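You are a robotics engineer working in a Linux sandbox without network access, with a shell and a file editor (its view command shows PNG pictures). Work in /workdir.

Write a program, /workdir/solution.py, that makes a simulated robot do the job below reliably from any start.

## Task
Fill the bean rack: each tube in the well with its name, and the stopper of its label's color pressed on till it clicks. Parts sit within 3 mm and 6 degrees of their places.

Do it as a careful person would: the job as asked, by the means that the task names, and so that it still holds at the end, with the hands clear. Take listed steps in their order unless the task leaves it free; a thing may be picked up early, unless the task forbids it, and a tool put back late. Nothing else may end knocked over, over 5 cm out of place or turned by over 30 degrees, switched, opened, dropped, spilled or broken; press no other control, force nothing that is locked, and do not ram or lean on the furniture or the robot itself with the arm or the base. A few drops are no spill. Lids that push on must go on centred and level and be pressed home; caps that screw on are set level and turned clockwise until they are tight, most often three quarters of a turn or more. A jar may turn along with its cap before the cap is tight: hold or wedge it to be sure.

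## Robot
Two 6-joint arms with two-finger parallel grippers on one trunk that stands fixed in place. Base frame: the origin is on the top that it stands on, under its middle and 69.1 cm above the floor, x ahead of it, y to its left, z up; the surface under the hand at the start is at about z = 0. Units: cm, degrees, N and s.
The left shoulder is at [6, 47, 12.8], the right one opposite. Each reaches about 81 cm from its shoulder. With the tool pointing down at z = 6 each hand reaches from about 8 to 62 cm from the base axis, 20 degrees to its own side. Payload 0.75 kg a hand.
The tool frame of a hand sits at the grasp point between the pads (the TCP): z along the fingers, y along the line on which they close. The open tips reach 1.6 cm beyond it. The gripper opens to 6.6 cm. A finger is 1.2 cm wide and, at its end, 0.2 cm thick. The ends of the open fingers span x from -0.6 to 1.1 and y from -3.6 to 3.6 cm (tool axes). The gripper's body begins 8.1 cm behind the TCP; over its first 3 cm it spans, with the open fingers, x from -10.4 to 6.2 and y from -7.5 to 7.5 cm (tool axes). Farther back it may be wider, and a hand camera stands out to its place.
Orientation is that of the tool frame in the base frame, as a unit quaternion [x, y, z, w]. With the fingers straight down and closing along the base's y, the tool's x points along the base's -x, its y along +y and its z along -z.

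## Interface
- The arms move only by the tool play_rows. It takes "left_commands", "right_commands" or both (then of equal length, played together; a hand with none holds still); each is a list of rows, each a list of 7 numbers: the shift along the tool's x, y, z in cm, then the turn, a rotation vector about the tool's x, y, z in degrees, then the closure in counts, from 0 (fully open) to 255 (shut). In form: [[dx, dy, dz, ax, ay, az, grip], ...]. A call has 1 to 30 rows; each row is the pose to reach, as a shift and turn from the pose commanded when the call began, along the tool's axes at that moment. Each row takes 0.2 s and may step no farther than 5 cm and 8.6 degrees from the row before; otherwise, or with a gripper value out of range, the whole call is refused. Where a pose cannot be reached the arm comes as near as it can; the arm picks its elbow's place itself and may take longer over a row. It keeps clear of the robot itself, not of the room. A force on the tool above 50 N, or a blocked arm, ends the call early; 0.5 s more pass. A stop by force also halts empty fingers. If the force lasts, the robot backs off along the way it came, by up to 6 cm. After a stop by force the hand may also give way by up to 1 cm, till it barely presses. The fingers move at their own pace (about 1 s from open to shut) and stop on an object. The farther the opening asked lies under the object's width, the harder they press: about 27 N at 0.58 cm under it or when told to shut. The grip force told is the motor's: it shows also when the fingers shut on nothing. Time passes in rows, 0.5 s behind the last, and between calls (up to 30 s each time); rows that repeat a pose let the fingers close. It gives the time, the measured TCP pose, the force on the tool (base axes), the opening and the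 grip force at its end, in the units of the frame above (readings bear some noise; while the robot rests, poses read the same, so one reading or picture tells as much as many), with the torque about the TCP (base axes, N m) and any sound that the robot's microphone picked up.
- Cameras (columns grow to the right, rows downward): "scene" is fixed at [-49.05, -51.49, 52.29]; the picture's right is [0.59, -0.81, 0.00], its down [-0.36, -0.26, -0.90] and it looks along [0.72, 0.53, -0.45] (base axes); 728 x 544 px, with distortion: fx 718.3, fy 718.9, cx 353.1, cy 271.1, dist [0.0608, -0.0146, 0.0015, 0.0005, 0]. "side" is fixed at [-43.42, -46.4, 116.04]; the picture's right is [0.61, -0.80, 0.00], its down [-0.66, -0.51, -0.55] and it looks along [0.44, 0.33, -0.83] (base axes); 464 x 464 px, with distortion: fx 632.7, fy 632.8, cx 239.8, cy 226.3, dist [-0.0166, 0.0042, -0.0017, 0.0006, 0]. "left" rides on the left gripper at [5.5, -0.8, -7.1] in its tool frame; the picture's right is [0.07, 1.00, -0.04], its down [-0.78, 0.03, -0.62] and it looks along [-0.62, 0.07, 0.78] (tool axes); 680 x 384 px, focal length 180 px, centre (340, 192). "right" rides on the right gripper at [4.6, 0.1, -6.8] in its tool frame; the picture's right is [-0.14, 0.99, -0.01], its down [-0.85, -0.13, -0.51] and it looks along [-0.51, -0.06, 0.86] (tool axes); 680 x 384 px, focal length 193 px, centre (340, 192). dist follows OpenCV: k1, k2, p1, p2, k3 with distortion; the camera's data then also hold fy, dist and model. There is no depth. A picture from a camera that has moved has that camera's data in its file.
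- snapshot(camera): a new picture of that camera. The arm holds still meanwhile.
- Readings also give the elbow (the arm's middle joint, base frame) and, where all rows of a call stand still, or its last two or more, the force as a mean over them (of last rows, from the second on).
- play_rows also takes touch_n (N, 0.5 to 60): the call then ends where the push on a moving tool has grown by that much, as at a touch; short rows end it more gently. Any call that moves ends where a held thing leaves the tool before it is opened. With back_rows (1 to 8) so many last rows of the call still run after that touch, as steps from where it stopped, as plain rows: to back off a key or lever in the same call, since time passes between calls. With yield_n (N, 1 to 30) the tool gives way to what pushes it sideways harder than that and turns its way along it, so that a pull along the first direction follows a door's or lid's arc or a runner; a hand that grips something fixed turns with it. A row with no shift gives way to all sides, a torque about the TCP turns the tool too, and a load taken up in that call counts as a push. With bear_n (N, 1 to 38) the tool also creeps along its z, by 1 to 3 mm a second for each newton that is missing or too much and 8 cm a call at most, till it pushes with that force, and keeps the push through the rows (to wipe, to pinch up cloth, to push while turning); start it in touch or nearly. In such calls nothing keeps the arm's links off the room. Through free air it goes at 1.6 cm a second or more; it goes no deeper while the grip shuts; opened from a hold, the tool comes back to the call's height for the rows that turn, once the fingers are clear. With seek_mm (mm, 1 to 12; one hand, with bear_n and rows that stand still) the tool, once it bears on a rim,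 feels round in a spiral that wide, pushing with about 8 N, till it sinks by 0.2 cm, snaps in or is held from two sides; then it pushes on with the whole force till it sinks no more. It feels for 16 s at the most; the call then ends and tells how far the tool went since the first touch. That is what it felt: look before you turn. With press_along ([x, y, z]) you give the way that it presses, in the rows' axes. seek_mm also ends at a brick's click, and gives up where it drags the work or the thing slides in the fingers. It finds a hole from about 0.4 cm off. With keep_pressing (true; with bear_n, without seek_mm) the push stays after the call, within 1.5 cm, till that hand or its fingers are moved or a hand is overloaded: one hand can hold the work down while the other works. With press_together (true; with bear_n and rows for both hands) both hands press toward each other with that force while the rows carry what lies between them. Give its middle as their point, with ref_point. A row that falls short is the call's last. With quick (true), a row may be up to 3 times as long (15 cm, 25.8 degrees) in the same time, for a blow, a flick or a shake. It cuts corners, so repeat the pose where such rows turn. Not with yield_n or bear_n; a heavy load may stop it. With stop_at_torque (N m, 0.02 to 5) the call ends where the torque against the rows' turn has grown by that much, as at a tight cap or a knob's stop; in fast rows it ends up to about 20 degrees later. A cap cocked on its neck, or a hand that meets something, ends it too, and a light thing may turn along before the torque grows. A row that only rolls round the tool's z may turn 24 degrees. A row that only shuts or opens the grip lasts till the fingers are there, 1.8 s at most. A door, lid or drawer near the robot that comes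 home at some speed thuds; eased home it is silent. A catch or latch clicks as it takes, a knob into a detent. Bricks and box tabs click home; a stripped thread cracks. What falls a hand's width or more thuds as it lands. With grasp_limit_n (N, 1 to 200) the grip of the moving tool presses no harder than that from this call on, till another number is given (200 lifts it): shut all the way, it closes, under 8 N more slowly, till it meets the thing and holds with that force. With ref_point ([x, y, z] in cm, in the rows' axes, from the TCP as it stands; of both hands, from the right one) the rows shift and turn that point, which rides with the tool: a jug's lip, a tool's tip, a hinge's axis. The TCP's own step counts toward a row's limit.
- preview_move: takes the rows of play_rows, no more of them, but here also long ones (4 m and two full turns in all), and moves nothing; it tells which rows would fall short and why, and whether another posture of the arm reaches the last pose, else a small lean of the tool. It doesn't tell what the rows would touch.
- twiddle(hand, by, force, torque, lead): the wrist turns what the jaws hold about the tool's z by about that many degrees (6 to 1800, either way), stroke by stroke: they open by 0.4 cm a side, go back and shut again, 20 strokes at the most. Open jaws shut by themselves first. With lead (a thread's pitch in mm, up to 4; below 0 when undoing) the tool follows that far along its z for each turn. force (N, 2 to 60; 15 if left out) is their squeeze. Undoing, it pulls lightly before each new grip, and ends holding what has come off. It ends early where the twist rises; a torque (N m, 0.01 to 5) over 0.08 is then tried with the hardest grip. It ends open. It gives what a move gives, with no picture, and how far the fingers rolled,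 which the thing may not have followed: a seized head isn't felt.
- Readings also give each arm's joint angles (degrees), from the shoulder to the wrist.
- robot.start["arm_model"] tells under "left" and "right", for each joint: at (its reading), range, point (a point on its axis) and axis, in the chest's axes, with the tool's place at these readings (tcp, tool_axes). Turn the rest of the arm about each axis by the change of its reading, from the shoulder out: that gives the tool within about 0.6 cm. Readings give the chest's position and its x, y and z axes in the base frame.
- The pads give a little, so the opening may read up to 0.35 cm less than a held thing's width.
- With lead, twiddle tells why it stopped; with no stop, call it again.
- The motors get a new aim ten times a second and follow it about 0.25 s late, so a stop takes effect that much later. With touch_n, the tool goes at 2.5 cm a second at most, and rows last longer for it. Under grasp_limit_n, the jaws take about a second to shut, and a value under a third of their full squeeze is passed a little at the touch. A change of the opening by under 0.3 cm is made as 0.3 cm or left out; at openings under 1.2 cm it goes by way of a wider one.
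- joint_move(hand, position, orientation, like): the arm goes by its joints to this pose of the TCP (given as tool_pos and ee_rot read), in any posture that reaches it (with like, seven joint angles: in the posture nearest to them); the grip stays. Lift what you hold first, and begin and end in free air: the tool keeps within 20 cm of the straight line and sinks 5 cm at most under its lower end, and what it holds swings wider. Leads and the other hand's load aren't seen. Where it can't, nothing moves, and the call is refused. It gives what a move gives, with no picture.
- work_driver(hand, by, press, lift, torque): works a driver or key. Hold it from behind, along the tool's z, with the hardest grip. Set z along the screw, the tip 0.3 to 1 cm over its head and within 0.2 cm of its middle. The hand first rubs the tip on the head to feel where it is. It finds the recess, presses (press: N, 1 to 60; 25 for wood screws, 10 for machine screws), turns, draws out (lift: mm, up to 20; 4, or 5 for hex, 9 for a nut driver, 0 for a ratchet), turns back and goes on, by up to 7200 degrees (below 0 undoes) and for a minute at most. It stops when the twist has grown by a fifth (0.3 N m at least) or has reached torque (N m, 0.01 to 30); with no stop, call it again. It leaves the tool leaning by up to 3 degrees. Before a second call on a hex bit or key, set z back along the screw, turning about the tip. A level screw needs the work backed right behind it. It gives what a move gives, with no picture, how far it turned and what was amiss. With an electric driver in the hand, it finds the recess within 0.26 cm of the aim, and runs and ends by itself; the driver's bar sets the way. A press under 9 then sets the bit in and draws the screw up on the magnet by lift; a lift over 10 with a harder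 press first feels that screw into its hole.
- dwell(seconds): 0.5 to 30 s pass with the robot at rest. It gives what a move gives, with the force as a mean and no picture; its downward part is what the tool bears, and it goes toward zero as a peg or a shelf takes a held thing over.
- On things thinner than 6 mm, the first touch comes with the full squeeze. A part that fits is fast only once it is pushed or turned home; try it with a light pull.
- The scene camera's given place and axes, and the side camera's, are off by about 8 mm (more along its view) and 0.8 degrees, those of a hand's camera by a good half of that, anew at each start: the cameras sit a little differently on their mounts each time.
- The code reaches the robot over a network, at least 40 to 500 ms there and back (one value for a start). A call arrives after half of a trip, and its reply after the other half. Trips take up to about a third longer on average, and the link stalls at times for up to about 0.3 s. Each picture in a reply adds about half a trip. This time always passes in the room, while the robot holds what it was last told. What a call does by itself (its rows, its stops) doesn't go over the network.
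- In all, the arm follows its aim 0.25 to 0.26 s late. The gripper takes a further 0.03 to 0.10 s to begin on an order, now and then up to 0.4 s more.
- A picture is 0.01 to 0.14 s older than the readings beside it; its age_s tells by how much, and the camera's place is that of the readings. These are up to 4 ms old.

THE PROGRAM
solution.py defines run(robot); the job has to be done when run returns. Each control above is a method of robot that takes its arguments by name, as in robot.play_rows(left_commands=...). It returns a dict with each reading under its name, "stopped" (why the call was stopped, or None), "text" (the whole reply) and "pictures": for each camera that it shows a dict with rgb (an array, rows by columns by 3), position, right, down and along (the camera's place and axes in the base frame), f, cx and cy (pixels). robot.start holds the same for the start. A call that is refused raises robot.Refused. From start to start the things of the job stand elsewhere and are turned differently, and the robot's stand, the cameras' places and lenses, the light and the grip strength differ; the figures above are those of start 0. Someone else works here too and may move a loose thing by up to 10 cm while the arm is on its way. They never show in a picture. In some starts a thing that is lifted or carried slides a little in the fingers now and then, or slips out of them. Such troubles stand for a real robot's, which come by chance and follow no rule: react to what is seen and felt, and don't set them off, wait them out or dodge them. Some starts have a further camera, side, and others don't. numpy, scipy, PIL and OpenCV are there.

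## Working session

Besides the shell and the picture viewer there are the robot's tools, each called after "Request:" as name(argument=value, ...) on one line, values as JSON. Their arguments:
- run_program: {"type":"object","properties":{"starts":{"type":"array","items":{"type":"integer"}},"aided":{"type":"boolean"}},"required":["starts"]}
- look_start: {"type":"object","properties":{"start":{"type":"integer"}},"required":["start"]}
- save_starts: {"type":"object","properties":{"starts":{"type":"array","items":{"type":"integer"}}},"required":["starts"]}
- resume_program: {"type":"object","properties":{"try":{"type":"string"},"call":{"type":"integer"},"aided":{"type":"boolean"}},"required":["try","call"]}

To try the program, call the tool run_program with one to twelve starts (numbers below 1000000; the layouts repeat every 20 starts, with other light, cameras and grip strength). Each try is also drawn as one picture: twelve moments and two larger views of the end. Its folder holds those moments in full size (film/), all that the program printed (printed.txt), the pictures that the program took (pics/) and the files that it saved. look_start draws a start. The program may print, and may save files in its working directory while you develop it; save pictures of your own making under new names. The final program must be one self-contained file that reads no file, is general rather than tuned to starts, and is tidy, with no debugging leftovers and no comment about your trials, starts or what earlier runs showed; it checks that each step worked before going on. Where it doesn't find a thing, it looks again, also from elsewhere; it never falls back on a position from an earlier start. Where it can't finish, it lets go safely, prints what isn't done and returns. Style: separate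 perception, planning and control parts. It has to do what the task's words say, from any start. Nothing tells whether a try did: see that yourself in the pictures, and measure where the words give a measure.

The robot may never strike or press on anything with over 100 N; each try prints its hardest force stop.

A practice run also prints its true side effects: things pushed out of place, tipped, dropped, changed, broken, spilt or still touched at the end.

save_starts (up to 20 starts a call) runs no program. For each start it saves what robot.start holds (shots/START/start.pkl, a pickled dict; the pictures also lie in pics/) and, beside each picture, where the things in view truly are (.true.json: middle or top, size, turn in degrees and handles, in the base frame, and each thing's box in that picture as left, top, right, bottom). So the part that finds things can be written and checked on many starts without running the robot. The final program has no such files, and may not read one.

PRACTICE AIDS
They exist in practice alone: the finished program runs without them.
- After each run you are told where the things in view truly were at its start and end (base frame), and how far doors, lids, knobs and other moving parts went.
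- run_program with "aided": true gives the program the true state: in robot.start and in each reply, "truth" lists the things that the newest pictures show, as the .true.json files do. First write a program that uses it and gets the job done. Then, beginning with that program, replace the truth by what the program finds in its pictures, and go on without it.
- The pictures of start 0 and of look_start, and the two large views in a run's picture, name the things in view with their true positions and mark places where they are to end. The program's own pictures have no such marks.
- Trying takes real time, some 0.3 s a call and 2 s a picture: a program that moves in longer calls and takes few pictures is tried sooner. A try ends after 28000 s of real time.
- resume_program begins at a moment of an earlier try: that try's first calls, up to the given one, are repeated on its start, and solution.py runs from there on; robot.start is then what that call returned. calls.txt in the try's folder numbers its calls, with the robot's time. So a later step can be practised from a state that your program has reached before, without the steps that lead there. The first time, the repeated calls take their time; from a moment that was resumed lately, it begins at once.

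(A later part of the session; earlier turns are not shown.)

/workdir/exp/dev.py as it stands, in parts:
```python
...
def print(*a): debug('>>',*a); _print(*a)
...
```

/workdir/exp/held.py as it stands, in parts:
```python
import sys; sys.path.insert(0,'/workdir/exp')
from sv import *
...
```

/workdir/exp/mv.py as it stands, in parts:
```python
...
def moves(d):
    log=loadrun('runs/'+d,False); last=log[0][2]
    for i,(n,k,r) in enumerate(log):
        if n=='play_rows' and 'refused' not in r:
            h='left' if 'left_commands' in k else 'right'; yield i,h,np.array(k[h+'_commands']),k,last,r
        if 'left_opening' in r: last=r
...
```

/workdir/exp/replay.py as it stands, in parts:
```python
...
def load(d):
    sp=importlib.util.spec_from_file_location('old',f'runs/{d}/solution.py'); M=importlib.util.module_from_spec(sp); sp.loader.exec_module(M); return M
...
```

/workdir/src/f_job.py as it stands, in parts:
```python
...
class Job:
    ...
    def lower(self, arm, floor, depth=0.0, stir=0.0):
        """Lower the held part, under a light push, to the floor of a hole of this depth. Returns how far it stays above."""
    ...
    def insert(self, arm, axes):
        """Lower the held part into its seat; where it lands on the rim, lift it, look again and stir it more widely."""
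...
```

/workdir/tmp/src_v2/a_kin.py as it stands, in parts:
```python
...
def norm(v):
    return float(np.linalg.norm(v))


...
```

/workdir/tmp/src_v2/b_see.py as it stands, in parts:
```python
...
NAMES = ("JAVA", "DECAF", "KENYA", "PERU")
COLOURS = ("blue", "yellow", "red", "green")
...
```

Request:
run_program(starts=[2,8,10,12,16,17,18,19,21,22,29,33], aided=true)

```text
start 2: the program ran to its end; ended at 548 s after 295 calls; force stops 0; side effects: none; picture: runs/011_start2/film.png
truly, at the start (base frame, cm): kenya bean tube middle [50.2, -9.3, 3.5], turned 13.0 degrees; java bean tube middle [36.4, -0.7, 3.5], turned -106.0 degrees; decaf bean tube middle [23.2, 31.3, 3.5], turned -158.0 degrees; peru bean tube middle [8.4, -2.4, 3.5], turned -87.0 degrees; red stopper middle [31.5, -32.2, 0.5], turned -53.0 degrees; blue stopper middle [15.4, 16.5, 0.5], turned 136.0 degrees; yellow stopper middle [21.4, -22.8, 0.5], turned -144.0 degrees; green stopper middle [13.1, -8.4, 0.5], turned 89.0 degrees; dish soap middle [57.3, -22.2, 10.7], turned 172.0 degrees; bean rack middle [26.6, -1.3, 0.9], turned -90.0 degrees; white pail middle [44.8, 21.6, 7.2], turned -82.0 degrees; coffee tin middle [60.3, 3.6, 4.4], turned -41.0 degrees; scrap tray middle [32.0, 42.8, 0.6], turned -63.0 degrees
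truly, at the end (base frame, cm): kenya bean tube middle [28.0, 8.1, 4.1], turned 115.0 degrees; java bean tube middle [28.1, 1.7, 4.1], turned -52.0 degrees; decaf bean tube middle [28.0, -4.4, 4.1], turned 57.0 degrees; peru bean tube middle [28.2, -10.6, 4.1], turned 170.0 degrees; red stopper middle [28.0, 8.1, 8.6], turned -30.0 degrees; blue stopper middle [28.1, 1.7, 8.6], turned 131.0 degrees; yellow stopper middle [28.0, -4.4, 8.6], turned -113.0 degrees; green stopper middle [28.2, -10.6, 8.6], turned 112.0 degrees; scrap tray middle [32.0, 42.8, 0.6], turned -63.0 degrees; red seal middle [20.0, 51.5, 0.4], turned 77.0 degrees; white pail middle [44.8, 21.6, 7.2], turned -82.0 degrees; cracked seal middle [35.8, 57.9, 0.4], turned 55.0 degrees; drip nozzle middle [25.4, -67.5, 2.9], turned 123.0 degrees; tap leaflet middle [47.7, 64.4, 12.5], turned -84.0 degrees; valve block middle [25.4, -67.5, 1.2], turned -57.0 degrees; dish soap middle [57.3, -22.2, 10.7], turned 172.0 degrees
The bean rack is filled.

start 8: the program ran to its end; ended at 606 s after 332 calls; force stops 0; side effects: none; picture: runs/011_start8/film.png
truly, at the start (base frame, cm): kenya bean tube middle [50.5, -30.8, 3.5], turned 46.0 degrees; java bean tube middle [20.0, -5.2, 3.5], turned -39.0 degrees; decaf bean tube middle [35.9, 21.9, 3.5], turned -41.0 degrees; peru bean tube middle [26.8, -23.8, 3.5], turned -126.0 degrees; red stopper middle [41.3, -5.6, 0.4], turned 51.0 degrees; blue stopper middle [26.8, -37.8, 0.4], turned 163.0 degrees; yellow stopper middle [17.4, 14.6, 0.4], turned 86.0 degrees; green stopper middle [31.9, 29.0, 0.4], turned -59.0 degrees; coffee tin middle [40.0, -20.9, 4.3], turned -117.0 degrees; bean rack middle [30.5, -3.3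, 0.8], turned -86.0 degrees; dish soap middle [61.9, -20.5, 10.5], turned 7.0 degrees; scrap tray middle [30.9, 42.0, 0.4], turned -116.0 degrees; cracked seal middle [30.3, 51.6, 0.2], turned 138.0 degrees
truly, at the end (base frame, cm): kenya bean tube middle [31.2, 5.3, 4.1], turned 180.0 degrees; java bean tube middle [31.7, -0.3, 4.1], turned -35.0 degrees; decaf bean tube middle [32.1, -5.9, 4.1], turned -79.0 degrees; peru bean tube middle [32.6, -11.6, 4.1], turned -121.0 degrees; red stopper middle [31.2, 5.3, 8.7], turned -23.0 degrees; blue stopper middle [31.7, -0.3, 8.7], turned -130.0 degrees; yellow stopper middle [32.1, -5.9, 8.7], turned 83.0 degrees; green stopper middle [32.6, -11.6, 8.7], turned 148.0 degrees; scrap tray middle [30.9, 42.0, 0.4], turned -116.0 degrees; coffee tin middle [40.0, -20.9, 4.3], turned -117.0 degrees; tap leaflet middle [51.6, 66.4, 13.2], turned -96.0 degrees; drip nozzle middle [30.8, -74.3, 4.5], turned 134.0 degrees; valve block middle [30.8, -74.3, 2.9], turned -46.0 degrees
The bean rack is filled.

start 10: the program ran to its end; ended at 572 s after 344 calls; force stops 0; side effects: none; picture: runs/011_start10/film.png
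truly, at the start (base frame, cm): java bean tube middle [36.8, -19.2, 3.8], turned 127.0 degrees; kenya bean tube middle [19.6, -37.9, 3.8], turned 7.0 degrees; peru bean tube middle [46.3, 14.5, 3.8], turned 83.0 degrees; decaf bean tube middle [21.4, 2.7, 3.8], turned -71.0 degrees; blue stopper middle [24.7, 14.4, 0.6], turned -130.0 degrees; red stopper middle [44.6, -21.4, 0.6], turned -107.0 degrees; green stopper middle [25.9, 30.4, 0.6], turned -153.0 degrees; yellow stopper middle [21.0, -17.7, 0.6], turned 165.0 degrees; dish soap middle [52.5, 27.4, 10.7], turned -159.0 degrees; bean rack middle [35.9, -0.7, 1.0], turned -96.0 degrees; scrap tray middle [44.8, 45.9, 0.5], turned -77.0 degrees; coffee tin middle [27.7, -27.9, 4.4], turned 25.0 degrees; cracked seal middle [51.3, 55.8, 0.3], turned 116.0 degrees; white pail middle [62.4, 2.7, 7.2], turned -177.0 degrees; red seal middle [34.9, 60.4, 0.3], turned 81.0 degrees
truly, at the end (base frame, cm): java bean tube middle [38.2, 8.1, 4.4], turned -94.0 degrees; kenya bean tube middle [37.6, 2.2, 4.4], turned -30.0 degrees; peru bean tube middle [36.9, -3.9, 4.4], turned 34.0 degrees; decaf bean tube middle [36.3, -9.7, 4.4], turned -87.0 degrees; blue stopper middle [38.2, 8.1, 9.2], turned -121.0 degrees; red stopper middle [37.6, 2.2, 9.2], turned -52.0 degrees; green stopper middle [36.9, -3.9, 9.2], turned 128.0 degrees; yellow stopper middle [36.3, -9.7, 9.2], turned 139.0 degrees; coffee tin middle [27.7, -27.9, 4.4], turned 25.0 degrees; scrap tray middle [44.8, 45.9, 0.5], turned -77.0 degrees; drip nozzle middle [23.8, -65.1, 2.5], turned 131.0 degrees; red seal middle [34.9, 60.4, 0.3], turned 81.0 degrees; dish soap middle [52.5, 27.4, 10.7], turned -159.0 degrees; valve block middle [23.8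, -65.1, 0.8], turned -49.0 degrees; cracked seal middle [51.3, 55.8, 0.3], turned 116.0 degrees
The bean rack is filled.

start 12: the program ran to its end; ended at 1280 s after 591 calls; force stops 0; side effects: none; picture: runs/011_start12/film.png
truly, at the start (base frame, cm): kenya bean tube middle [30.0, 22.8, 3.6], turned -108.0 degrees; peru bean tube middle [17.1, -21.7, 3.6], turned 28.0 degrees; java bean tube middle [22.6, 1.0, 3.6], turned -103.0 degrees; decaf bean tube middle [15.4, -1.2, 3.6], turned -11.0 degrees; red stopper middle [44.5, -6.4, 0.4], turned -152.0 degrees; green stopper middle [17.3, 8.4, 0.4], turned -156.0 degrees; blue stopper middle [46.1, -31.2, 0.4], turned 104.0 degrees; yellow stopper middle [42.9, -15.9, 0.4], turned -20.0 degrees; bean rack middle [33.2, -1.6, 0.8], turned -93.0 degrees; dish soap middle [62.0, 3.8, 10.0], turned 119.0 degrees; scrap tray middle [28.2, 34.5, 0.2], turned -102.0 degrees; white pail middle [63.3, -22.2, 6.7], turned -110.0 degrees; cracked seal middle [40.0, 45.6, 0.0], turned 98.0 degrees
truly, at the end (base frame, cm): kenya bean tube middle [35.0, 6.8, 4.3], turned -145.0 degrees; peru bean tube middle [34.7, 1.1, 4.3], turned 51.0 degrees; java bean tube middle [34.4, -4.4, 4.3], turned -88.0 degrees; decaf bean tube middle [34.1, -10.1, 4.3], turned -6.0 degrees; red stopper middle [35.0, 6.8, 9.2], turned 160.0 degrees; green stopper middle [34.7, 1.1, 9.2], turned -170.0 degrees; blue stopper middle [34.4, -4.4, 9.2], turned 170.0 degrees; yellow stopper middle [34.1, -10.1, 9.2], turned 20.0 degrees; scrap tray middle [28.2, 34.5, 0.2], turned -102.0 degrees; cracked seal middle [40.0, 45.6, 0.0], turned 98.0 degrees; red seal middle [25.7, 55.6, 0.0], turned 119.0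 degrees; drip nozzle middle [39.3, -67.3, 7.2], turned 48.0 degrees; valve block middle [39.3, -67.3, 5.5], turned -132.0 degrees; ball lever middle [38.4, 71.6, 3.4], turned -29.0 degrees; white drip cone middle [44.9, -73.1, 5.3], turned 89.0 degrees; pin block middle [38.4, 71.6, 0.5], turned -29.0 degrees
Setback: the blue tube is not where it was.
Setback: the blue tube is not where it was.
Setback: the blue tube is not where it was.
Setback: the blue tube is not where it was.
Setback: the blue tube is not where it was.
Not done: blue tube, blue stopper

start 16: the program ran to its end; ended at 638 s after 401 calls; force stops 0; side effects: none; picture: runs/011_start16/film.png
truly, at the start (base frame, cm): decaf bean tube middle [15.4, 8.4, 4.0], turned 6.0 degrees; java bean tube middle [42.0, -17.4, 4.0], turned 117.0 degrees; peru bean tube middle [37.0, 16.6, 4.0], turned 146.0 degrees; kenya bean tube middle [47.5, -7.1, 4.0], turned -45.0 degrees; yellow stopper middle [48.2, -25.5, 0.7], turned 6.0 degrees; blue stopper middle [39.9, -1.1, 0.7], turned -165.0 degrees; green stopper middle [16.5, -4.9, 0.7], turned 79.0 degrees; red stopper middle [22.4, -30.6, 0.7], turned 103.0 degrees; bean rack middle [30.9, -6.4, 1.1], turned -85.0 degrees; dish soap middle [55.6, 25.3, 10.7], turned 130.0 degrees; scrap tray middle [32.5, 36.3, 0.5], turned -142.0 degrees; cracked seal middle [39.0, 44.4, 0.4], turned 49.0 degrees; red seal middle [29.1, 45.3, 0.4], turned 114.0 degrees
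truly, at the end (base frame, cm): decaf bean tube middle [31.5, 2.6, 4.7], turned -8.0 degrees; java bean tube middle [32.1, -3.3, 4.7], turned 152.0 degrees; peru bean tube middle [32.6, -9.3, 4.7], turned 111.0 degrees; kenya bean tube middle [33.2, -15.2, 4.7], turned -38.0 degrees; yellow stopper middle [31.5, 2.6, 9.7], turned 72.0 degrees; blue stopper middle [32.1, -3.3, 9.7], turned -12.0 degrees; green stopper middle [32.6, -9.3, 9.7], turned 89.0 degrees; red stopper middle [33.2, -15.2, 9.7], turned 154.0 degrees; red seal middle [29.1, 45.3, 0.4], turned 114.0 degrees; scrap tray middle [32.5, 36.3, 0.5], turned -142.0 degrees; cracked seal middle [39.0, 44.4, 0.4], turned 49.0 degrees; tap leaflet middle [54.5, 61.0, 12.2], turned -82.0 degrees; dish soap middle [55.6, 25.3, 10.7], turned 130.0 degrees; drip nozzle middle [24.1, -72.6, 1.4], turned 87.0 degrees; ball lever middle [35.2, 74.9, 3.8], turned -90.0 degrees; valve block middle [24.1, -72.6, -0.4], turned -93.0 degrees
Setback: the blue stopper is not where it was.
The bean rack is filled.

start 17: the program ran to its end; ended at 529 s after 350 calls; force stops 0; side effects: none; picture: runs/011_start17/film.png
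truly, at the start (base frame, cm): peru bean tube middle [17.4, -13.7, 3.9], turned -75.0 degrees; decaf bean tube middle [37.9, -33.2, 3.9], turned -101.0 degrees; java bean tube middle [27.3, 24.5, 3.9], turned 92.0 degrees; kenya bean tube middle [49.8, 21.6, 3.9], turned 85.0 degrees; green stopper middle [19.5, -0.3, 0.9], turned -8.0 degrees; yellow stopper middle [43.2, 15.0, 0.9], turned -33.0 degrees; blue stopper middle [42.8, -27.2, 0.9], turned -118.0 degrees; red stopper middle [51.9, 2.9, 0.9], turned 57.0 degrees; bean rack middle [32.6, -2.6, 1.3], turned -87.0 degrees; white pail middle [60.7, -17.7, 7.6], turned -72.0 degrees; coffee tin middle [34.1, -49.0, 4.8], turned 117.0 degrees; scrap tray middle [40.8, 36.5, 0.9], turned -58.0 degrees
truly, at the end (base frame, cm): peru bean tube middle [33.6, 6.6, 4.5], turned -78.0 degrees; decaf bean tube middle [33.9, 0.5, 4.5], turned -5.0 degrees; java bean tube middle [34.3, -5.6, 4.5], turned 62.0 degrees; kenya bean tube middle [34.6, -11.8, 4.5], turned 51.0 degrees; green stopper middle [33.6, 6.6, 9.0], turned -5.0 degrees; yellow stopper middle [33.9, 0.5, 9.0], turned -66.0 degrees; blue stopper middle [34.3, -5.6, 9.0], turned 14.0 degrees; red stopper middle [34.6, -11.8, 9.0], turned 28.0 degrees; coffee tin middle [34.1, -49.0, 4.8], turned 117.0 degrees; red seal middle [28.0, 53.7, 0.7], turned 108.0 degrees; scrap tray middle [40.8, 36.5, 0.9], turned -58.0 degrees; cracked seal middle [43.2, 54.2, 0.7], turned 136.0 degrees
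Setback: the red stopper is not where it was.
The bean rack is filled.

start 18: the program ran to its end; ended at 536 s after 325 calls; force stops 0; side effects: none; picture: runs/011_start18/film.png
truly, at the start (base frame, cm): java bean tube middle [15.5, -17.0, 4.2], turned 50.0 degrees; decaf bean tube middle [51.1, -25.2, 4.2], turned 156.0 degrees; peru bean tube middle [29.2, 14.0, 4.2], turned -36.0 degrees; kenya bean tube middle [14.0, -6.9, 4.2], turned 67.0 degrees; blue stopper middle [38.6, 20.2, 1.1], turned -156.0 degrees; yellow stopper middle [22.2, -2.8, 1.1], turned -9.0 degrees; green stopper middle [26.1, -31.0, 1.1], turned 133.0 degrees; red stopper middle [48.5, 7.9, 1.1], turned -36.0 degrees; steel pitcher middle [27.2, 27.2, 6.6], turned -177.0 degrees; bean rack middle [32.3, -7.9, 1.5], turned -93.0 degrees; scrap tray middle [34.6, 45.0, 0.9], turned -31.0 degrees; red seal middle [23.9, 48.7, 0.8], turned 58.0 degrees
truly, at the end (base frame, cm): java bean tube middle [34.3, 1.5, 4.8], turned 36.0 degrees; decaf bean tube middle [34.0, -4.8, 4.8], turned -113.0 degrees; peru bean tube middle [33.7, -11.0, 4.8], turned -22.0 degrees; kenya bean tube middle [33.4, -17.3, 4.8], turned 65.0 degrees; blue stopper middle [34.3, 1.5, 9.5], turned 158.0 degrees; yellow stopper middle [34.0, -4.8, 9.5], turned -98.0 degrees; green stopper middle [33.7, -11.0, 9.5], turned -138.0 degrees; red stopper middle [33.3, -17.3, 9.7], turned -57.0 degrees; steel pitcher middle [27.2, 27.2, 6.6], turned -177.0 degrees; red seal middle [23.9, 48.7, 0.8], turned 58.0 degrees; scrap tray middle [34.6, 45.0, 0.9], turned -31.0 degrees; cracked seal middle [34.2, 57.4, 0.8], turned 139.0 degrees; drip nozzle middle [28.4, -73.2, 6.6],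 turned 138.0 degrees; valve block middle [28.4, -73.2, 4.9], turned -42.0 degrees
The bean rack is filled.

start 19: the program ran to its end; ended at 557 s after 324 calls; force stops 0; side effects: none; picture: runs/011_start19/film.png
truly, at the start (base frame, cm): decaf bean tube middle [41.6, -19.5, 3.4], turned 141.0 degrees; kenya bean tube middle [35.0, 23.6, 3.4], turned 34.0 degrees; peru bean tube middle [13.4, -21.0, 3.4], turned 39.0 degrees; java bean tube middle [44.3, 6.9, 3.4], turned -138.0 degrees; yellow stopper middle [25.1, -31.9, 0.5], turned 28.0 degrees; red stopper middle [25.3, -3.2, 0.5], turned 153.0 degrees; green stopper middle [10.5, -3.7, 0.5], turned 78.0 degrees; blue stopper middle [53.2, 24.4, 0.5], turned 39.0 degrees; scrap tray middle [31.4, 49.0, 0.4], turned -65.0 degrees; red seal middle [35.2, 60.6, 0.2], turned 112.0 degrees; cracked seal middle [43.8, 63.6, 0.2], turned 148.0 degrees; tap leaflet middle [58.2, 68.9, 12.3], turned -89.0 degrees; ball lever middle [40.4, 85.1, 4.1], turned -90.0 degrees; pin block middle [40.4, 85.1, 0.9], turned -90.0 degrees
truly, at the end (base frame, cm): decaf bean tube middle [35.3, 12.0, 4.0], turned 137.0 degrees; kenya bean tube middle [35.2, 6.3, 4.0], turned -10.0 degrees; peru bean tube middle [35.2, 0.6, 4.0], turned 61.0 degrees; java bean tube middle [35.2, -5.3, 4.0], turned -153.0 degrees; yellow stopper middle [35.3, 12.0, 8.5], turned -39.0 degrees; red stopper middle [35.2, 6.3, 8.5], turned -117.0 degrees; green stopper middle [35.2, 0.6, 8.5], turned -22.0 degrees; blue stopper middle [35.2, -5.3, 8.5], turned -13.0 degrees; scrap tray middle [31.4, 49.0, 0.4], turned -65.0 degrees; red seal middle [35.2, 60.6, 0.2], turned 112.0 degrees; drip nozzle middle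 [29.1, -60.9, -1.8], turned 84.0 degrees; valve block middle [29.1, -60.9, -3.6], turned -96.0 degrees; cracked seal middle [43.8, 63.6, 0.2], turned 148.0 degrees
Setback: the green tube slipped out of the fingers.
The bean rack is filled.

start 21: the program ran to its end; ended at 980 s after 480 calls; force stops 0; side effects: none; picture: runs/011_start21/film.png
truly, at the start (base frame, cm): peru bean tube middle [29.6, -29.1, 4.1], turned -157.0 degrees; kenya bean tube middle [37.3, 22.1, 4.1], turned 113.0 degrees; decaf bean tube middle [46.8, -18.2, 4.1], turned -76.0 degrees; java bean tube middle [42.4, 8.1, 4.1], turned -119.0 degrees; green stopper middle [30.7, 19.3, 1.0], turned 121.0 degrees; red stopper middle [26.4, -20.4, 1.0], turned -108.0 degrees; yellow stopper middle [6.6, 15.0, 1.0], turned 34.0 degrees; blue stopper middle [19.0, -5.8, 1.0], turned 86.0 degrees; dish soap middle [44.1, -5.7, 11.1], turned 39.0 degrees; bean rack middle [29.0, -1.6, 1.4], turned -95.0 degrees; scrap tray middle [34.3, 41.1, 0.9], turned -50.0 degrees
truly, at the end (base frame, cm): peru bean tube middle [31.0, 6.9, 4.7], turned -116.0 degrees; kenya bean tube middle [30.5, 1.1, 4.7], turned 30.0 degrees; decaf bean tube middle [30.1, -4.6, 4.7], turned -8.0 degrees; java bean tube middle [29.6, -10.4, 4.7], turned -125.0 degrees; green stopper middle [31.0, 6.9, 9.3], turned 37.0 degrees; red stopper middle [30.5, 1.1, 9.3], turned -97.0 degrees; yellow stopper middle [30.1, -4.6, 9.3], turned -10.0 degrees; blue stopper middle [29.6, -10.4, 9.3], turned -4.0 degrees; scrap tray middle [34.3, 41.1, 0.9], turned -50.0 degrees; red seal middle [25.0, 51.9, 0.7], turned 127.0 degrees; cracked seal middle [43.2, 51.8, 0.7], turned 100.0 degrees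; drip nozzle middle [29.0, -67.5, 2.8], turned 117.0 degrees; valve block middle [29.0, -67.5, 1.0], turned -63.0 degrees; tap leaflet middle [56.7, 65.3, 13.3], turned -90.0 degrees
Setback: the yellow stopper is not where it was.
Setback: the yellow stopper is not where it was.
Setback: the yellow stopper is not where it was.
Setback: the yellow stopper is not where it was.
Setback: nothing that is left to do can be seen and reached.
Not done: yellow tube, yellow stopper

start 22: the program ran to its end; ended at 702 s after 414 calls; force stops 0; side effects: none; picture: runs/011_start22/film.png
truly, at the start (base frame, cm): kenya bean tube middle [50.2, -9.2, 3.5], turned 13.0 degrees; java bean tube middle [36.4, -0.6, 3.5], turned -106.0 degrees; decaf bean tube middle [23.2, 31.3, 3.5], turned -158.0 degrees; peru bean tube middle [8.4, -2.4, 3.5], turned -87.0 degrees; red stopper middle [31.5, -32.2, 0.5], turned -53.0 degrees; blue stopper middle [15.4, 16.5, 0.5], turned 136.0 degrees; yellow stopper middle [21.4, -22.8, 0.5], turned -144.0 degrees; green stopper middle [13.1, -8.4, 0.5], turned 89.0 degrees; bean rack middle [26.6, -1.3, 0.9], turned -90.0 degrees; white pail middle [44.8, 21.7, 7.2], turned -82.0 degrees; coffee tin middle [60.3, 3.6, 4.4], turned -41.0 degrees; dish soap middle [57.3, -22.1, 10.7], turned 172.0 degrees; scrap tray middle [32.0, 42.8, 0.6], turned -63.0 degrees
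truly, at the end (base frame, cm): kenya bean tube middle [28.0, 8.1, 4.1], turned 114.0 degrees; java bean tube middle [28.1, 1.9, 4.1], turned -21.0 degrees; decaf bean tube middle [28.1, -4.3, 4.1], turned 58.0 degrees; peru bean tube middle [28.2, -10.6, 4.1], turned 169.0 degrees; red stopper middle [28.0, 8.1, 8.6], turned -31.0 degrees; blue stopper middle [28.1, 1.9, 8.6], turned 130.0 degrees; yellow stopper middle [28.1, -4.3, 8.7], turned -131.0 degrees; green stopper middle [28.2, -10.5, 8.7], turned 97.0 degrees; scrap tray middle [32.0, 42.8, 0.6], turned -63.0 degrees; red seal middle [20.0, 51.5, 0.4], turned 77.0 degrees; white pail middle [44.8, 21.7, 7.2], turned -82.0 degrees; cracked seal middle [35.8, 58.0, 0.4], turned 56.0 degrees; drip nozzle middle [25.5, -67.5, 2.9], turned 123.0 degrees; tap leaflet middle [47.6, 64.4, 12.5], turned -84.0 degrees; valve block middle [25.5, -67.5, 1.2], turned -57.0 degrees; dish soap middle [57.3, -22.1, 10.7], turned 172.0 degrees
Setback: the yellow stopper is not where it was.
The bean rack is filled.

start 29: the program ran to its end; ended at 496 s after 332 calls; force stops 0; side effects: none; picture: runs/011_start29/film.png
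truly, at the start (base frame, cm): decaf bean tube middle [33.2, -28.7, 3.7], turned -122.0 degrees; kenya bean tube middle [38.7, 6.7, 3.7], turned -178.0 degrees; peru bean tube middle [40.7, 29.6, 3.7], turned -149.0 degrees; java bean tube middle [20.5, 24.7, 3.7], turned -137.0 degrees; yellow stopper middle [7.2, 16.6, 0.4], turned 92.0 degrees; red stopper middle [43.0, 0.8, 0.4], turned -29.0 degrees; green stopper middle [15.9, 8.9, 0.4], turned -4.0 degrees; blue stopper middle [41.2, -19.9, 0.4], turned 27.0 degrees; bean rack middle [30.1, 1.8, 0.8], turned -87.0 degrees; coffee tin middle [59.9, -23.1, 4.2], turned 39.0 degrees; scrap tray middle [33.8, 54.2, 0.3], turned -149.0 degrees; cracked seal middle [38.6, 62.6, 0.0], turned 126.0 degrees
truly, at the end (base frame, cm): decaf bean tube middle [30.9, 10.7, 4.3], turned -119.0 degrees; kenya bean tube middle [31.3, 4.7, 4.3], turned 100.0 degrees; peru bean tube middle [31.6, -1.2, 4.3], turned 146.0 degrees; java bean tube middle [32.1, -7.1, 4.3], turned -143.0 degrees; yellow stopper middle [30.9, 10.7, 9.1], turned 49.0 degrees; red stopper middle [31.3, 4.7, 9.1], turned -21.0 degrees; green stopper middle [31.6, -1.2, 9.1], turned -21.0 degrees; blue stopper middle [32.1, -7.1, 9.1], turned 47.0 degrees; scrap tray middle [33.8, 54.2, 0.3], turned -149.0 degrees; drip nozzle middle [34.3, -63.6, 3.2], turned 101.0 degrees; valve block middle [34.3, -63.6, 1.4], turned -79.0 degrees; red seal middle [26.4, 64.7, 0.0], turned 40.0 degrees; cracked seal middle [38.6, 62.6, 0.0], turned 126.0 degrees; white drip cone middle [33.4, -70.5, 1.1], turned 90.0 degrees
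The bean rack is filled.

start 33: the program ran to its end; ended at 479 s after 282 calls; force stops 0; side effects: none; picture: runs/011_start33/film.png
truly, at the start (base frame, cm): kenya bean tube middle [38.8, 12.6, 3.9], turned 151.0 degrees; peru bean tube middle [46.5, 6.2, 3.9], turned 152.0 degrees; decaf bean tube middle [51.5, -12.6, 3.9], turned 166.0 degrees; java bean tube middle [11.2, -29.9, 3.9], turned -57.0 degrees; red stopper middle [17.9, -14.7, 0.6], turned 17.0 degrees; green stopper middle [44.5, -27.8, 0.6], turned -16.0 degrees; yellow stopper middle [24.4, -12.9, 0.6], turned 76.0 degrees; blue stopper middle [25.2, 12.6, 0.6], turned -78.0 degrees; scrap tray middle [37.8, 27.5, 0.5], turned -52.0 degrees; bean rack middle [36.0, -14.5, 1.0], turned -93.0 degrees; coffee tin middle [63.0, -0.2, 4.4], turned 117.0 degrees; red seal middle [31.1, 38.7, 0.4], turned 72.0 degrees; cracked seal middle [51.6, 41.2, 0.4], turned 101.0 degrees
truly, at the end (base frame, cm): kenya bean tube middle [38.0, -5.3, 4.5], turned 126.0 degrees; peru bean tube middle [37.5, -11.5, 4.5], turned 131.0 degrees; decaf bean tube middle [37.3, -17.7, 4.5], turned -141.0 degrees; java bean tube middle [36.9, -23.9, 4.5], turned -92.0 degrees; red stopper middle [38.0, -5.3, 9.4], turned 30.0 degrees; green stopper middle [37.5, -11.5, 9.4], turned 66.0 degrees; yellow stopper middle [37.3, -17.7, 9.4], turned 132.0 degrees; blue stopper middle [36.9, -23.9, 9.4], turned -68.0 degrees; red seal middle [31.1, 38.7, 0.4], turned 72.0 degrees; scrap tray middle [37.8, 27.5, 0.5], turned -52.0 degrees; cracked seal middle [51.6, 41.2, 0.4], turned 101.0 degrees; bean rack middle [36.0, -14.5, 1.0], turned -93.0 degrees; ball lever middle [47.3, 69.0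, 4.4], turned -95.0 degrees; drip nozzle middle [30.9, -77.7, 6.3], turned 86.0 degrees
The bean rack is filled.
```

```bash
cd /workdir; grep -v "find\|slide?" runs/011_start18/debug.txt | tail -22 | cut -c1-140; echo ======; grep -n "find blue\|>>\|cost\|gone" runs/011_start12/debug.txt | cut -c1-170 | head -40
```

```text
   look 261 stopper 15/16 [ 0.04 -0.13 -0.21] tilt 0|1 
   lower -0.3 -0.0 [ 0.1 -0.3  8.3]
   look 267 stopper 32/32 [ 0.03 -0.07 -0.23] tilt 0|0 
red stopper right cost 0.2 lean 0 None t 435.7
   look 270 
   look 272 stopper 32/32 [ 0.04 -0.08 -0.25] tilt 0|0 
   look 275 stopper 30/32 [ 0.04 -0.08 -0.26] tilt 0|0 
   grip -0.24 [ 0.    0.1  -0.03]
   look 278 stopper 19/19 [ 0.03 -0.07 -0.28] tilt 1|0 
   look 281 rack 48/60 [ 0.02 -0.12 -0.25] stopper 17/19 [-0.04 -0.09 -0.14] tilt 1|1 
   look 284 rack 54/65 [ 0.02 -0.12 -0.24] stopper 20/20 [ 0.03 -0.1  -0.15] tilt 1|0 
   stir 0.12 [ 0.01 -0.06  0.37]
   lower 0.09 0.05 [1.2 2.2 3.7]
   lower -0.3 0.0 [2.  1.3 9. ]
   press 6 [ 0.02 -0.03 -0.03] [ 2.39  1.91 14.14]
   press 12 [-0.02 -0.06 -0.04] [ 0.11 -0.15 18.96]
   press 18 [-0.05 -0.06 -0.06] [-0.21 -1.55 25.24]
   ! snap None
   look 296 stopper 28/32 [ 0.09 -0.09 -0.22] tilt 1|0 
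   labels ['JAVA', 'DECAF', 'KENYA', 'PERU'] 0.36
>> The bean rack is filled.
real 632 cpu 46
======
2:   find blue stopper [0.77 0.6 ] (array([ 46.6, -31.3,  -0.4]), array([ 0., -0.,  1.]))
6:   find blue tube [0.4  0.4  0.39] (array([22.9,  0.9, -0.6]), array([ 0., -0.,  1.]))
12:   find blue tube [0.41 0.4  0.4  0.4  0.41 0.4 ] (array([22.8,  0.9, -0.7]), array([ 0., -0.,  1.]))
16:   find blue stopper [0.77 0.7 ] (array([ 46.6, -31.3,  -0.7]), array([ 0., -0.,  1.]))
21:blue tube right cost 0.1 lean 0 None t 52.8
38:yellow tube right cost 0.2 lean 0 None t 117.8
55:green tube right cost 0.5 lean 10 None t 160.0
74:red tube left cost 0.3 lean 0 None t 208.1
93:green stopper left cost 0.3 lean 10 None t 253.2
111:blue stopper right cost 1.2 lean 20 None t 296.4
135:yellow stopper right cost 0.6 lean 0 None t 367.2
156:red stopper right cost 2.7 lean 20 None t 410.2
181:   find blue tube [0.26 0.18 0.26 0.18 0.26 0.19 0.17 0.15 0.17 0.27] (array([30.3, -4.5, 12.1]), array([ 0.88,  0.01, -0.47]))
185:   find blue stopper [0. 0. 0. 0. 0. 0. 0. 0.] None
190:   find blue tube [0.2  0.16 0.26 0.25 0.29 0.24] (array([33.8, -8.7,  7.7]), array([0.18, 0.9 , 0.39]))
194:   find blue stopper [0. 0. 0. 0. 0. 0. 0.] None
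199:blue tube left cost 7.3 lean 40 [ 20.   -14.    -0.68] t 606.3
201:   look 348 gone blue tube
202:>> Setback: the blue tube is not where it was.
203:   find blue tube [0.27 0.16 0.17 0.15 0.27 0.27 0.27 0.18 0.19 0.2 ] (array([34.8, -8.2, 12.5]), array([-0.01,  0.8 , -0.6 ]))
207:   find blue stopper [0. 0. 0. 0. 0. 0. 0. 0.] None
212:   find blue tube [0.25 0.29 0.21 0.17 0.26 0.24 0.27 0.21 0.32 0.27] (array([34.6, -0.3, 12. ]), array([ 0.03, -0.84, -0.54]))
216:   find blue stopper [0. 0. 0. 0. 0. 0. 0.] None
221:blue tube right cost 12.1 lean 75 [ 14.   -10.    -0.69] t 763.8
226:>> Setback: the blue tube is not where it was.
227:   find blue tube [0.19 0.22 0.17 0.15 0.31 0.23 0.23 0.28 0.2  0.26] (array([32.4, -0.9,  7.5]), array([ 0.49, -0.75,  0.44]))
231:   find blue stopper [0. 0. 0. 0. 0. 0. 0. 0.] None
236:   find blue tube [0.31 0.24 0.22 0.15 0.3  0.24 0.21 0.24 0.22 0.24] (array([32.6, -1. ,  7.1]), array([ 0.44, -0.72,  0.53]))
240:   find blue stopper [0. 0. 0. 0. 0. 0. 0.] None
245:blue tube right cost 16.6 lean 20 [16.   -2.   -0.67] t 924.8
247:   look 468 gone blue tube
248:>> Setback: the blue tube is not where it was.
249:   find blue tube [0.18 0.14 0.19 0.21 0.27 0.18 0.25 0.16] (array([32.4, -0.6,  8. ]), array([ 0.5 , -0.81,  0.32]))
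253:   find blue stopper [0. 0. 0. 0. 0. 0. 0. 0.] None
258:   find blue tube [0.25 0.21 0.21 0.19 0.32 0.23 0.26 0.25 0.21 0.22] (array([34.5, -0.6, 12.3]), array([-0.  , -0.79, -0.61]))
262:   find blue stopper [0. 0. 0. 0. 0. 0. 0.] None
267:blue tube right cost 14.3 lean 75 [16.   -2.   -0.67] t 1081.8
272:>> Setback: the blue tube is not where it was.
273:   find blue tube [0.27 0.19 0.18 0.14 0.29 0.19 0.19 0.24 0.2  0.28] (array([32.5, -0.9,  7.4]), array([ 0.47, -0.74,  0.47]))
277:   find blue stopper [0. 0. 0. 0. 0. 0. 0.] None
```

```bash
cd /workdir && grep -n "find yellow\|>>\|cost\|gone" runs/011_start21/debug.txt | cut -c1-190 | head -30; echo =====; grep -B8 -A14 "slipped" runs/011_start19/debug.txt | grep -v "slide?" | cut -c1-200
```

```text
3:   find yellow stopper [0.47 0.38 0.46 0.38] (array([ 6.8, 14.9,  0.2]), array([0., 0., 1.]))
7:   find yellow tube [0.43 0.43] (array([ 46.8, -18.3,   0.1]), array([-0., -0.,  1.]))
13:   find yellow tube [0.44 0.43 0.44 0.44 0.43] (array([ 46.8, -18.3,  -0.2]), array([-0., -0.,  1.]))
17:   find yellow stopper [0.47 0.45 0.48 0.45 0.48 0.45 0.47 0.45] (array([ 6.7, 15. , -0.3]), array([ 0., -0.,  1.]))
22:   find yellow tube [0.4 0.4 0.4 0.4 0.4] (array([ 46.8, -18.4,  -0.3]), array([-0.01, -0.  ,  1.  ]))
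26:   find yellow stopper [0.56 0.52 0.56 0.52 0.55 0.52 0.55 0.52 0.46 0.45] (array([ 6.7, 15. , -0.3]), array([ 0., -0.,  1.]))
30:blue tube left cost 1.3 lean 20 None t 139.3
48:red tube left cost 0.1 lean 0 None t 199.5
70:yellow tube right cost 0.7 lean 0 None t 256.5
87:green tube right cost 1.3 lean 20 None t 305.6
101:blue stopper right cost 0.5 lean 0 None t 349.3
115:red stopper right cost 1.0 lean 10 None t 389.3
132:yellow stopper left cost 0.9 lean 10 None t 431.1
137:>> Setback: the yellow stopper is not where it was.
139:   find yellow tube [0.32 0.3  0.32 0.3 ] (array([30.2, -4.7,  0.1]), array([-0., -0.,  1.]))
143:   find yellow stopper [0.46 0.44 0.47 0.44 0.46 0.44 0.46 0.44] (array([ 6.7, 15. , -0.5]), array([ 0., -0.,  1.]))
147:yellow stopper left cost 1.0 lean 10 None t 495.1
152:>> Setback: the yellow stopper is not where it was.
154:   find yellow tube [0.32 0.3  0.32 0.3 ] (array([30.2, -4.7,  0.1]), array([-0., -0.,  1.]))
158:   find yellow stopper [0.47 0.44 0.47 0.44 0.47 0.44 0.47 0.44] (array([ 6.7, 15. , -0.5]), array([ 0., -0.,  1.]))
162:yellow stopper left cost 1.4 lean 20 None t 576.0
167:>> Setback: the yellow stopper is not where it was.
169:   find yellow tube [0.31 0.29 0.31 0.29] (array([30.2, -4.7,  0.1]), array([-0., -0.,  1.]))
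173:   find yellow stopper [0.47 0.44 0.48 0.44 0.48 0.44 0.47 0.44] (array([ 6.7, 15.1, -0.5]), array([-0., -0.,  1.]))
177:green stopper left cost 0.3 lean 0 None t 655.1
194:yellow stopper left cost 1.7 lean -15 None t 719.6
201:>> Setback: the yellow stopper is not where it was.
203:   find yellow tube [0.34 0.31 0.33 0.31] (array([30.2, -4.7,  0.1]), array([-0., -0.,  1.]))
207:   find yellow stopper [0.47 0.44 0.48 0.44 0.47 0.44] (array([ 6.7, 15. , -0.5]), array([ 0., -0.,  1.]))
211:yellow stopper right cost 2.3 lean 20 None t 782.2
=====
green tube right cost 0.2 lean 10 None t 108.9
   look 59 
   look 61 tube 37/56 [0.09 0.2  0.08] tilt 0|0 
   look 64 tube 41/56 [0.1  0.18 0.09] tilt 0|0 
   grip -0.12 [ 0.09 -0.08 -0.03]
   look 67 tube 31/48 [0.09 0.17 0.27] tilt 0|0 
   ! None stopped in row 2 (right hand): the held thing left the tool; the commanded pose is now the measured one
>> Setback: the green tube slipped out of the fingers.
   find blue tube [0.5] (array([44.2,  7.3, -0.5]), array([ 0., -0.,  1.]))
   find yellow tube [0.66 0.58] (array([35.3, 12.4, -0. ]), array([0., 0., 1.]))
   find red tube [0.58] (array([34.9, 23.9, -0.6]), array([ 0., -0.,  1.]))
   find green tube [0.63] (array([ 13.6, -20.8,  -0.6]), array([ 0., -0.,  1.]))
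   find blue stopper [0.75 0.69] (array([53. , 24.9, -0.6]), array([0., 0., 1.]))
   find yellow stopper [0.73 0.69] (array([ 25.3, -31.7,  -0.6]), array([ 0., -0.,  1.]))
   find red stopper [0.81 0.75] (array([25.3, -2.9, -0.6]), array([-0., -0.,  1.]))
   find green stopper [0.82 0.76] (array([10.5, -3.4, -0.6]), array([-0.,  0.,  1.]))
   labels ['JAVA', 'DECAF', 'KENYA', 'PERU'] 0.4
blue tube left cost 0.9 lean 10 None t 181.3
   look 101 
   look 103 tube 50/56 [-0.09  0.47  0.15] tilt 0|0 
   look 106 tube 52/56 [-0.09  0.47  0.15] tilt 0|0 
   grip -0.09 [-0.04  0.08 -0.13]
```

```bash
cd /workdir && export OPENBLAS_NUM_THREADS=1; sed -n '132,137p;194,201p;211,260p' runs/011_start21/debug.txt | grep -v "slide?\|find [brg]"| cut -c1-170; cat > exp/caps.py <<'E'
import sys; sys.path.insert(0,'/workdir/exp')
from sv import *
for d in sys.argv[1:]:
    log=pickle.load(open(f'runs/{d}/log.pkl','rb')); o={}
    for i,(n,k,r) in enumerate(log):
        T={t['name']:t for t in r.get('truth') or []}
        for c,nm in zip(COLOURS,NAMES):
            a,b=T.get(c+' stopper'),T.get(nm.lower()+' bean tube')
            if a and b and norm(np.subtract(a['centre'],b['centre'])[:2])<1: o[c]=(np.subtract(a['centre'],b['centre']).round(2).tolist(),a.get('tilt'),b.get('tilt'))
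    sn=[(i,len(k.get('left_commands') or k.get('right_commands') or []),(k.get('left_commands') or k.get('right_commands') or [[0]])[0][-1]) for i,(n,k,r) in enumerate(log) if r.get('heard')]
    print(d,*[f'{c[0]}{v[0]}{v[1]}/{v[2]}' for c,v in o.items()],[f'{a}:{b}:{c:.0f}' for a,b,c in sn])
E
python exp/caps.py 011_start{2,8,10,12,16,17,18,19,21,22,29,33} 010_start12
```

```text
yellow stopper left cost 0.9 lean 10 None t 431.1
   left? yellow stopper [0.23] [1.] False
   look 233 
   left? yellow stopper [0.3] [1.] False
   look 235 stopper 0/0 [ 0.11  0.05 -0.31] tilt 0|0 
>> Setback: the yellow stopper is not where it was.
yellow stopper left cost 1.7 lean -15 None t 719.6
   left? green tube [0.25] [1.] False
   left? yellow stopper [0.17] [1.] False
   look 361 
   look 363 stopper 24/32 [ 0.09  0.02 -0.31] tilt 0|0 
   left? yellow stopper [0.2] [1.] False
   look 366 stopper 0/0 [ 0.09  0.02 -0.31] tilt 0|0 
>> Setback: the yellow stopper is not where it was.
yellow stopper right cost 2.3 lean 20 None t 782.2
   look 397 
   look 399 stopper 20/30 [ 0.04  0.1  -0.3 ] tilt 0|0 
   look 402 stopper 22/26 [ 0.04  0.08 -0.28] tilt 0|0 
   grip -0.24 [-0.09  0.01 -0.05]
   look 405 stopper 12/12 [ 0.07  0.02 -0.27] tilt 0|0 
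   look 408 rack 50/52 [ 0.05 -0.11 -0.33] stopper 11/12 [ 0.14  0.   -0.38] tilt 1|0 
   look 411 rack 38/39 [ 0.05 -0.1  -0.33] stopper 13/13 [ 0.1  -0.05 -0.28] tilt 1|1 
   stir 0.12 [0.11 0.05 0.29]
   lower -0.11 0.16 [1.5 2.7 4.2]
   ! snap None
   press 6 [-0.21 -0.04 -0.22] [ 0.77  0.33 11.59]
   look 423 stopper 26/30 [ 0.07 -0.09 -0.32] tilt 1|0 
   find yellow tube [0.19 0.17 0.19 0.19 0.24 0.18 0.15 0.09 0.13 0.19 0.19] (array([28.1, -0.8, 10.4]), array([ 0.45, -0.85, -0.28]))
   find yellow stopper [0.15 0.14] (array([37.4, 40.8, -0.5]), array([ 0., -0.,  1.]))
   labels ['JAVA', 'DECAF', 'KENYA', 'PERU'] 0.36
   find yellow tube [0.13 0.13] (array([30.3, -4.2,  0. ]), array([0.  , 0.01, 1.  ]))
   find yellow stopper [0.19 0.15] (array([37.5, 40.7, -0.5]), array([ 0., -0.,  1.]))
   labels ['JAVA', 'DECAF', 'KENYA', 'PERU'] 0.37
>> Setback: nothing that is left to do can be seen and reached.
>> Not done: yellow tube, yellow stopper
real 980 cpu 208
011_start2 b[0.0, 0.0, 4.5]0/0 y[0.0, 0.0, 4.5]0/0 r[0.0, 0.0, 4.5]0/0 g[0.0, 0.0, 4.5]0/0 ['178:4:255', '207:5:255', '232:4:255', '260:4:255']
011_start8 g[0.0, 0.0, 4.6]0/0 b[0.0, 0.0, 4.6]0/0 y[0.0, 0.0, 4.6]0/0 r[0.0, 0.0, 4.6]0/0 ['179:4:255', '223:4:255', '268:4:255', '297:4:255']
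011_start10 b[0.0, 0.0, 4.8]0/0 g[0.0, 0.0, 4.8]0/0 y[0.0, 0.0, 4.8]0/0 r[0.0, 0.0, 4.8]0/0 ['187:4:255', '231:4:255', '261:4:255', '310:4:255']
011_start12 g[0.0, 0.0, 4.9]0/0 b[0.0, 0.0, 4.9]0/0 y[0.0, 0.0, 4.9]0/0 r[0.0, 0.0, 4.9]0/0 ['166:4:255', '212:4:255', '240:4:255', '284:4:255']
011_start16 y[0.0, 0.0, 5.0]0/0 r[0.0, 0.0, 5.0]0/0 g[0.0, 0.0, 5.0]0/0 b[0.0, 0.0, 5.0]0/0 ['190:4:255', '217:4:255', '264:4:255', '366:4:255']
011_start17 r[0.0, 0.0, 4.5]0/0 y[0.0, 0.0, 4.5]0/0 g[0.0, 0.0, 4.5]0/0 b[0.0, 0.0, 4.5]0/0 ['227:4:255', '256:4:255', '284:4:255', '315:4:255']
011_start18 y[0.0, 0.0, 4.7]0/0 g[0.0, 0.0, 4.7]0/0 b[0.0, 0.0, 4.7]0/0 r[-0.1, 0.0, 4.9]0/0 ['168:4:255', '196:4:255', '242:4:255', '292:2:54']
011_start19 y[0.0, 0.0, 4.5]0/0 g[0.0, 0.0, 4.5]0/0 b[0.0, 0.0, 4.5]0/0 r[0.0, 0.0, 4.5]0/0 ['202:4:255', '232:4:255', '259:4:255', '289:4:255']
011_start21 b[0.0, 0.0, 4.6]0/0 r[0.0, 0.0, 4.6]0/0 g[0.0, 0.0, 4.6]0/0 y[0.0, 0.0, 4.6]0/0 ['196:5:255', '224:29:255', '353:4:255', '417:4:255']
011_start22 b[0.0, 0.0, 4.5]0/0 y[0.0, 0.0, 4.6]0/0 r[0.0, 0.0, 4.5]0/0 g[0.0, 0.1, 4.6]0/0 ['182:4:255', '275:2:54', '322:4:255', '353:2:54']
011_start29 y[0.0, 0.0, 4.8]0/0 r[0.0, 0.0, 4.8]0/0 b[0.0, 0.0, 4.8]0/0 g[0.0, 0.0, 4.8]0/0 ['175:5:255', '204:4:255', '252:4:255', '298:4:255']
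011_start33 b[0.0, 0.0, 4.9]0/0 y[0.0, 0.0, 4.9]0/0 r[0.0, 0.0, 4.9]0/0 g[0.0, 0.0, 4.9]0/0 ['168:4:255', '194:4:255', '220:4:255', '247:4:255']
010_start12 b[0.0, 0.0, 4.9]0/0 y[0.0, 0.0, 5.0]0/0 ['260:4:255', '289:2:54']
```

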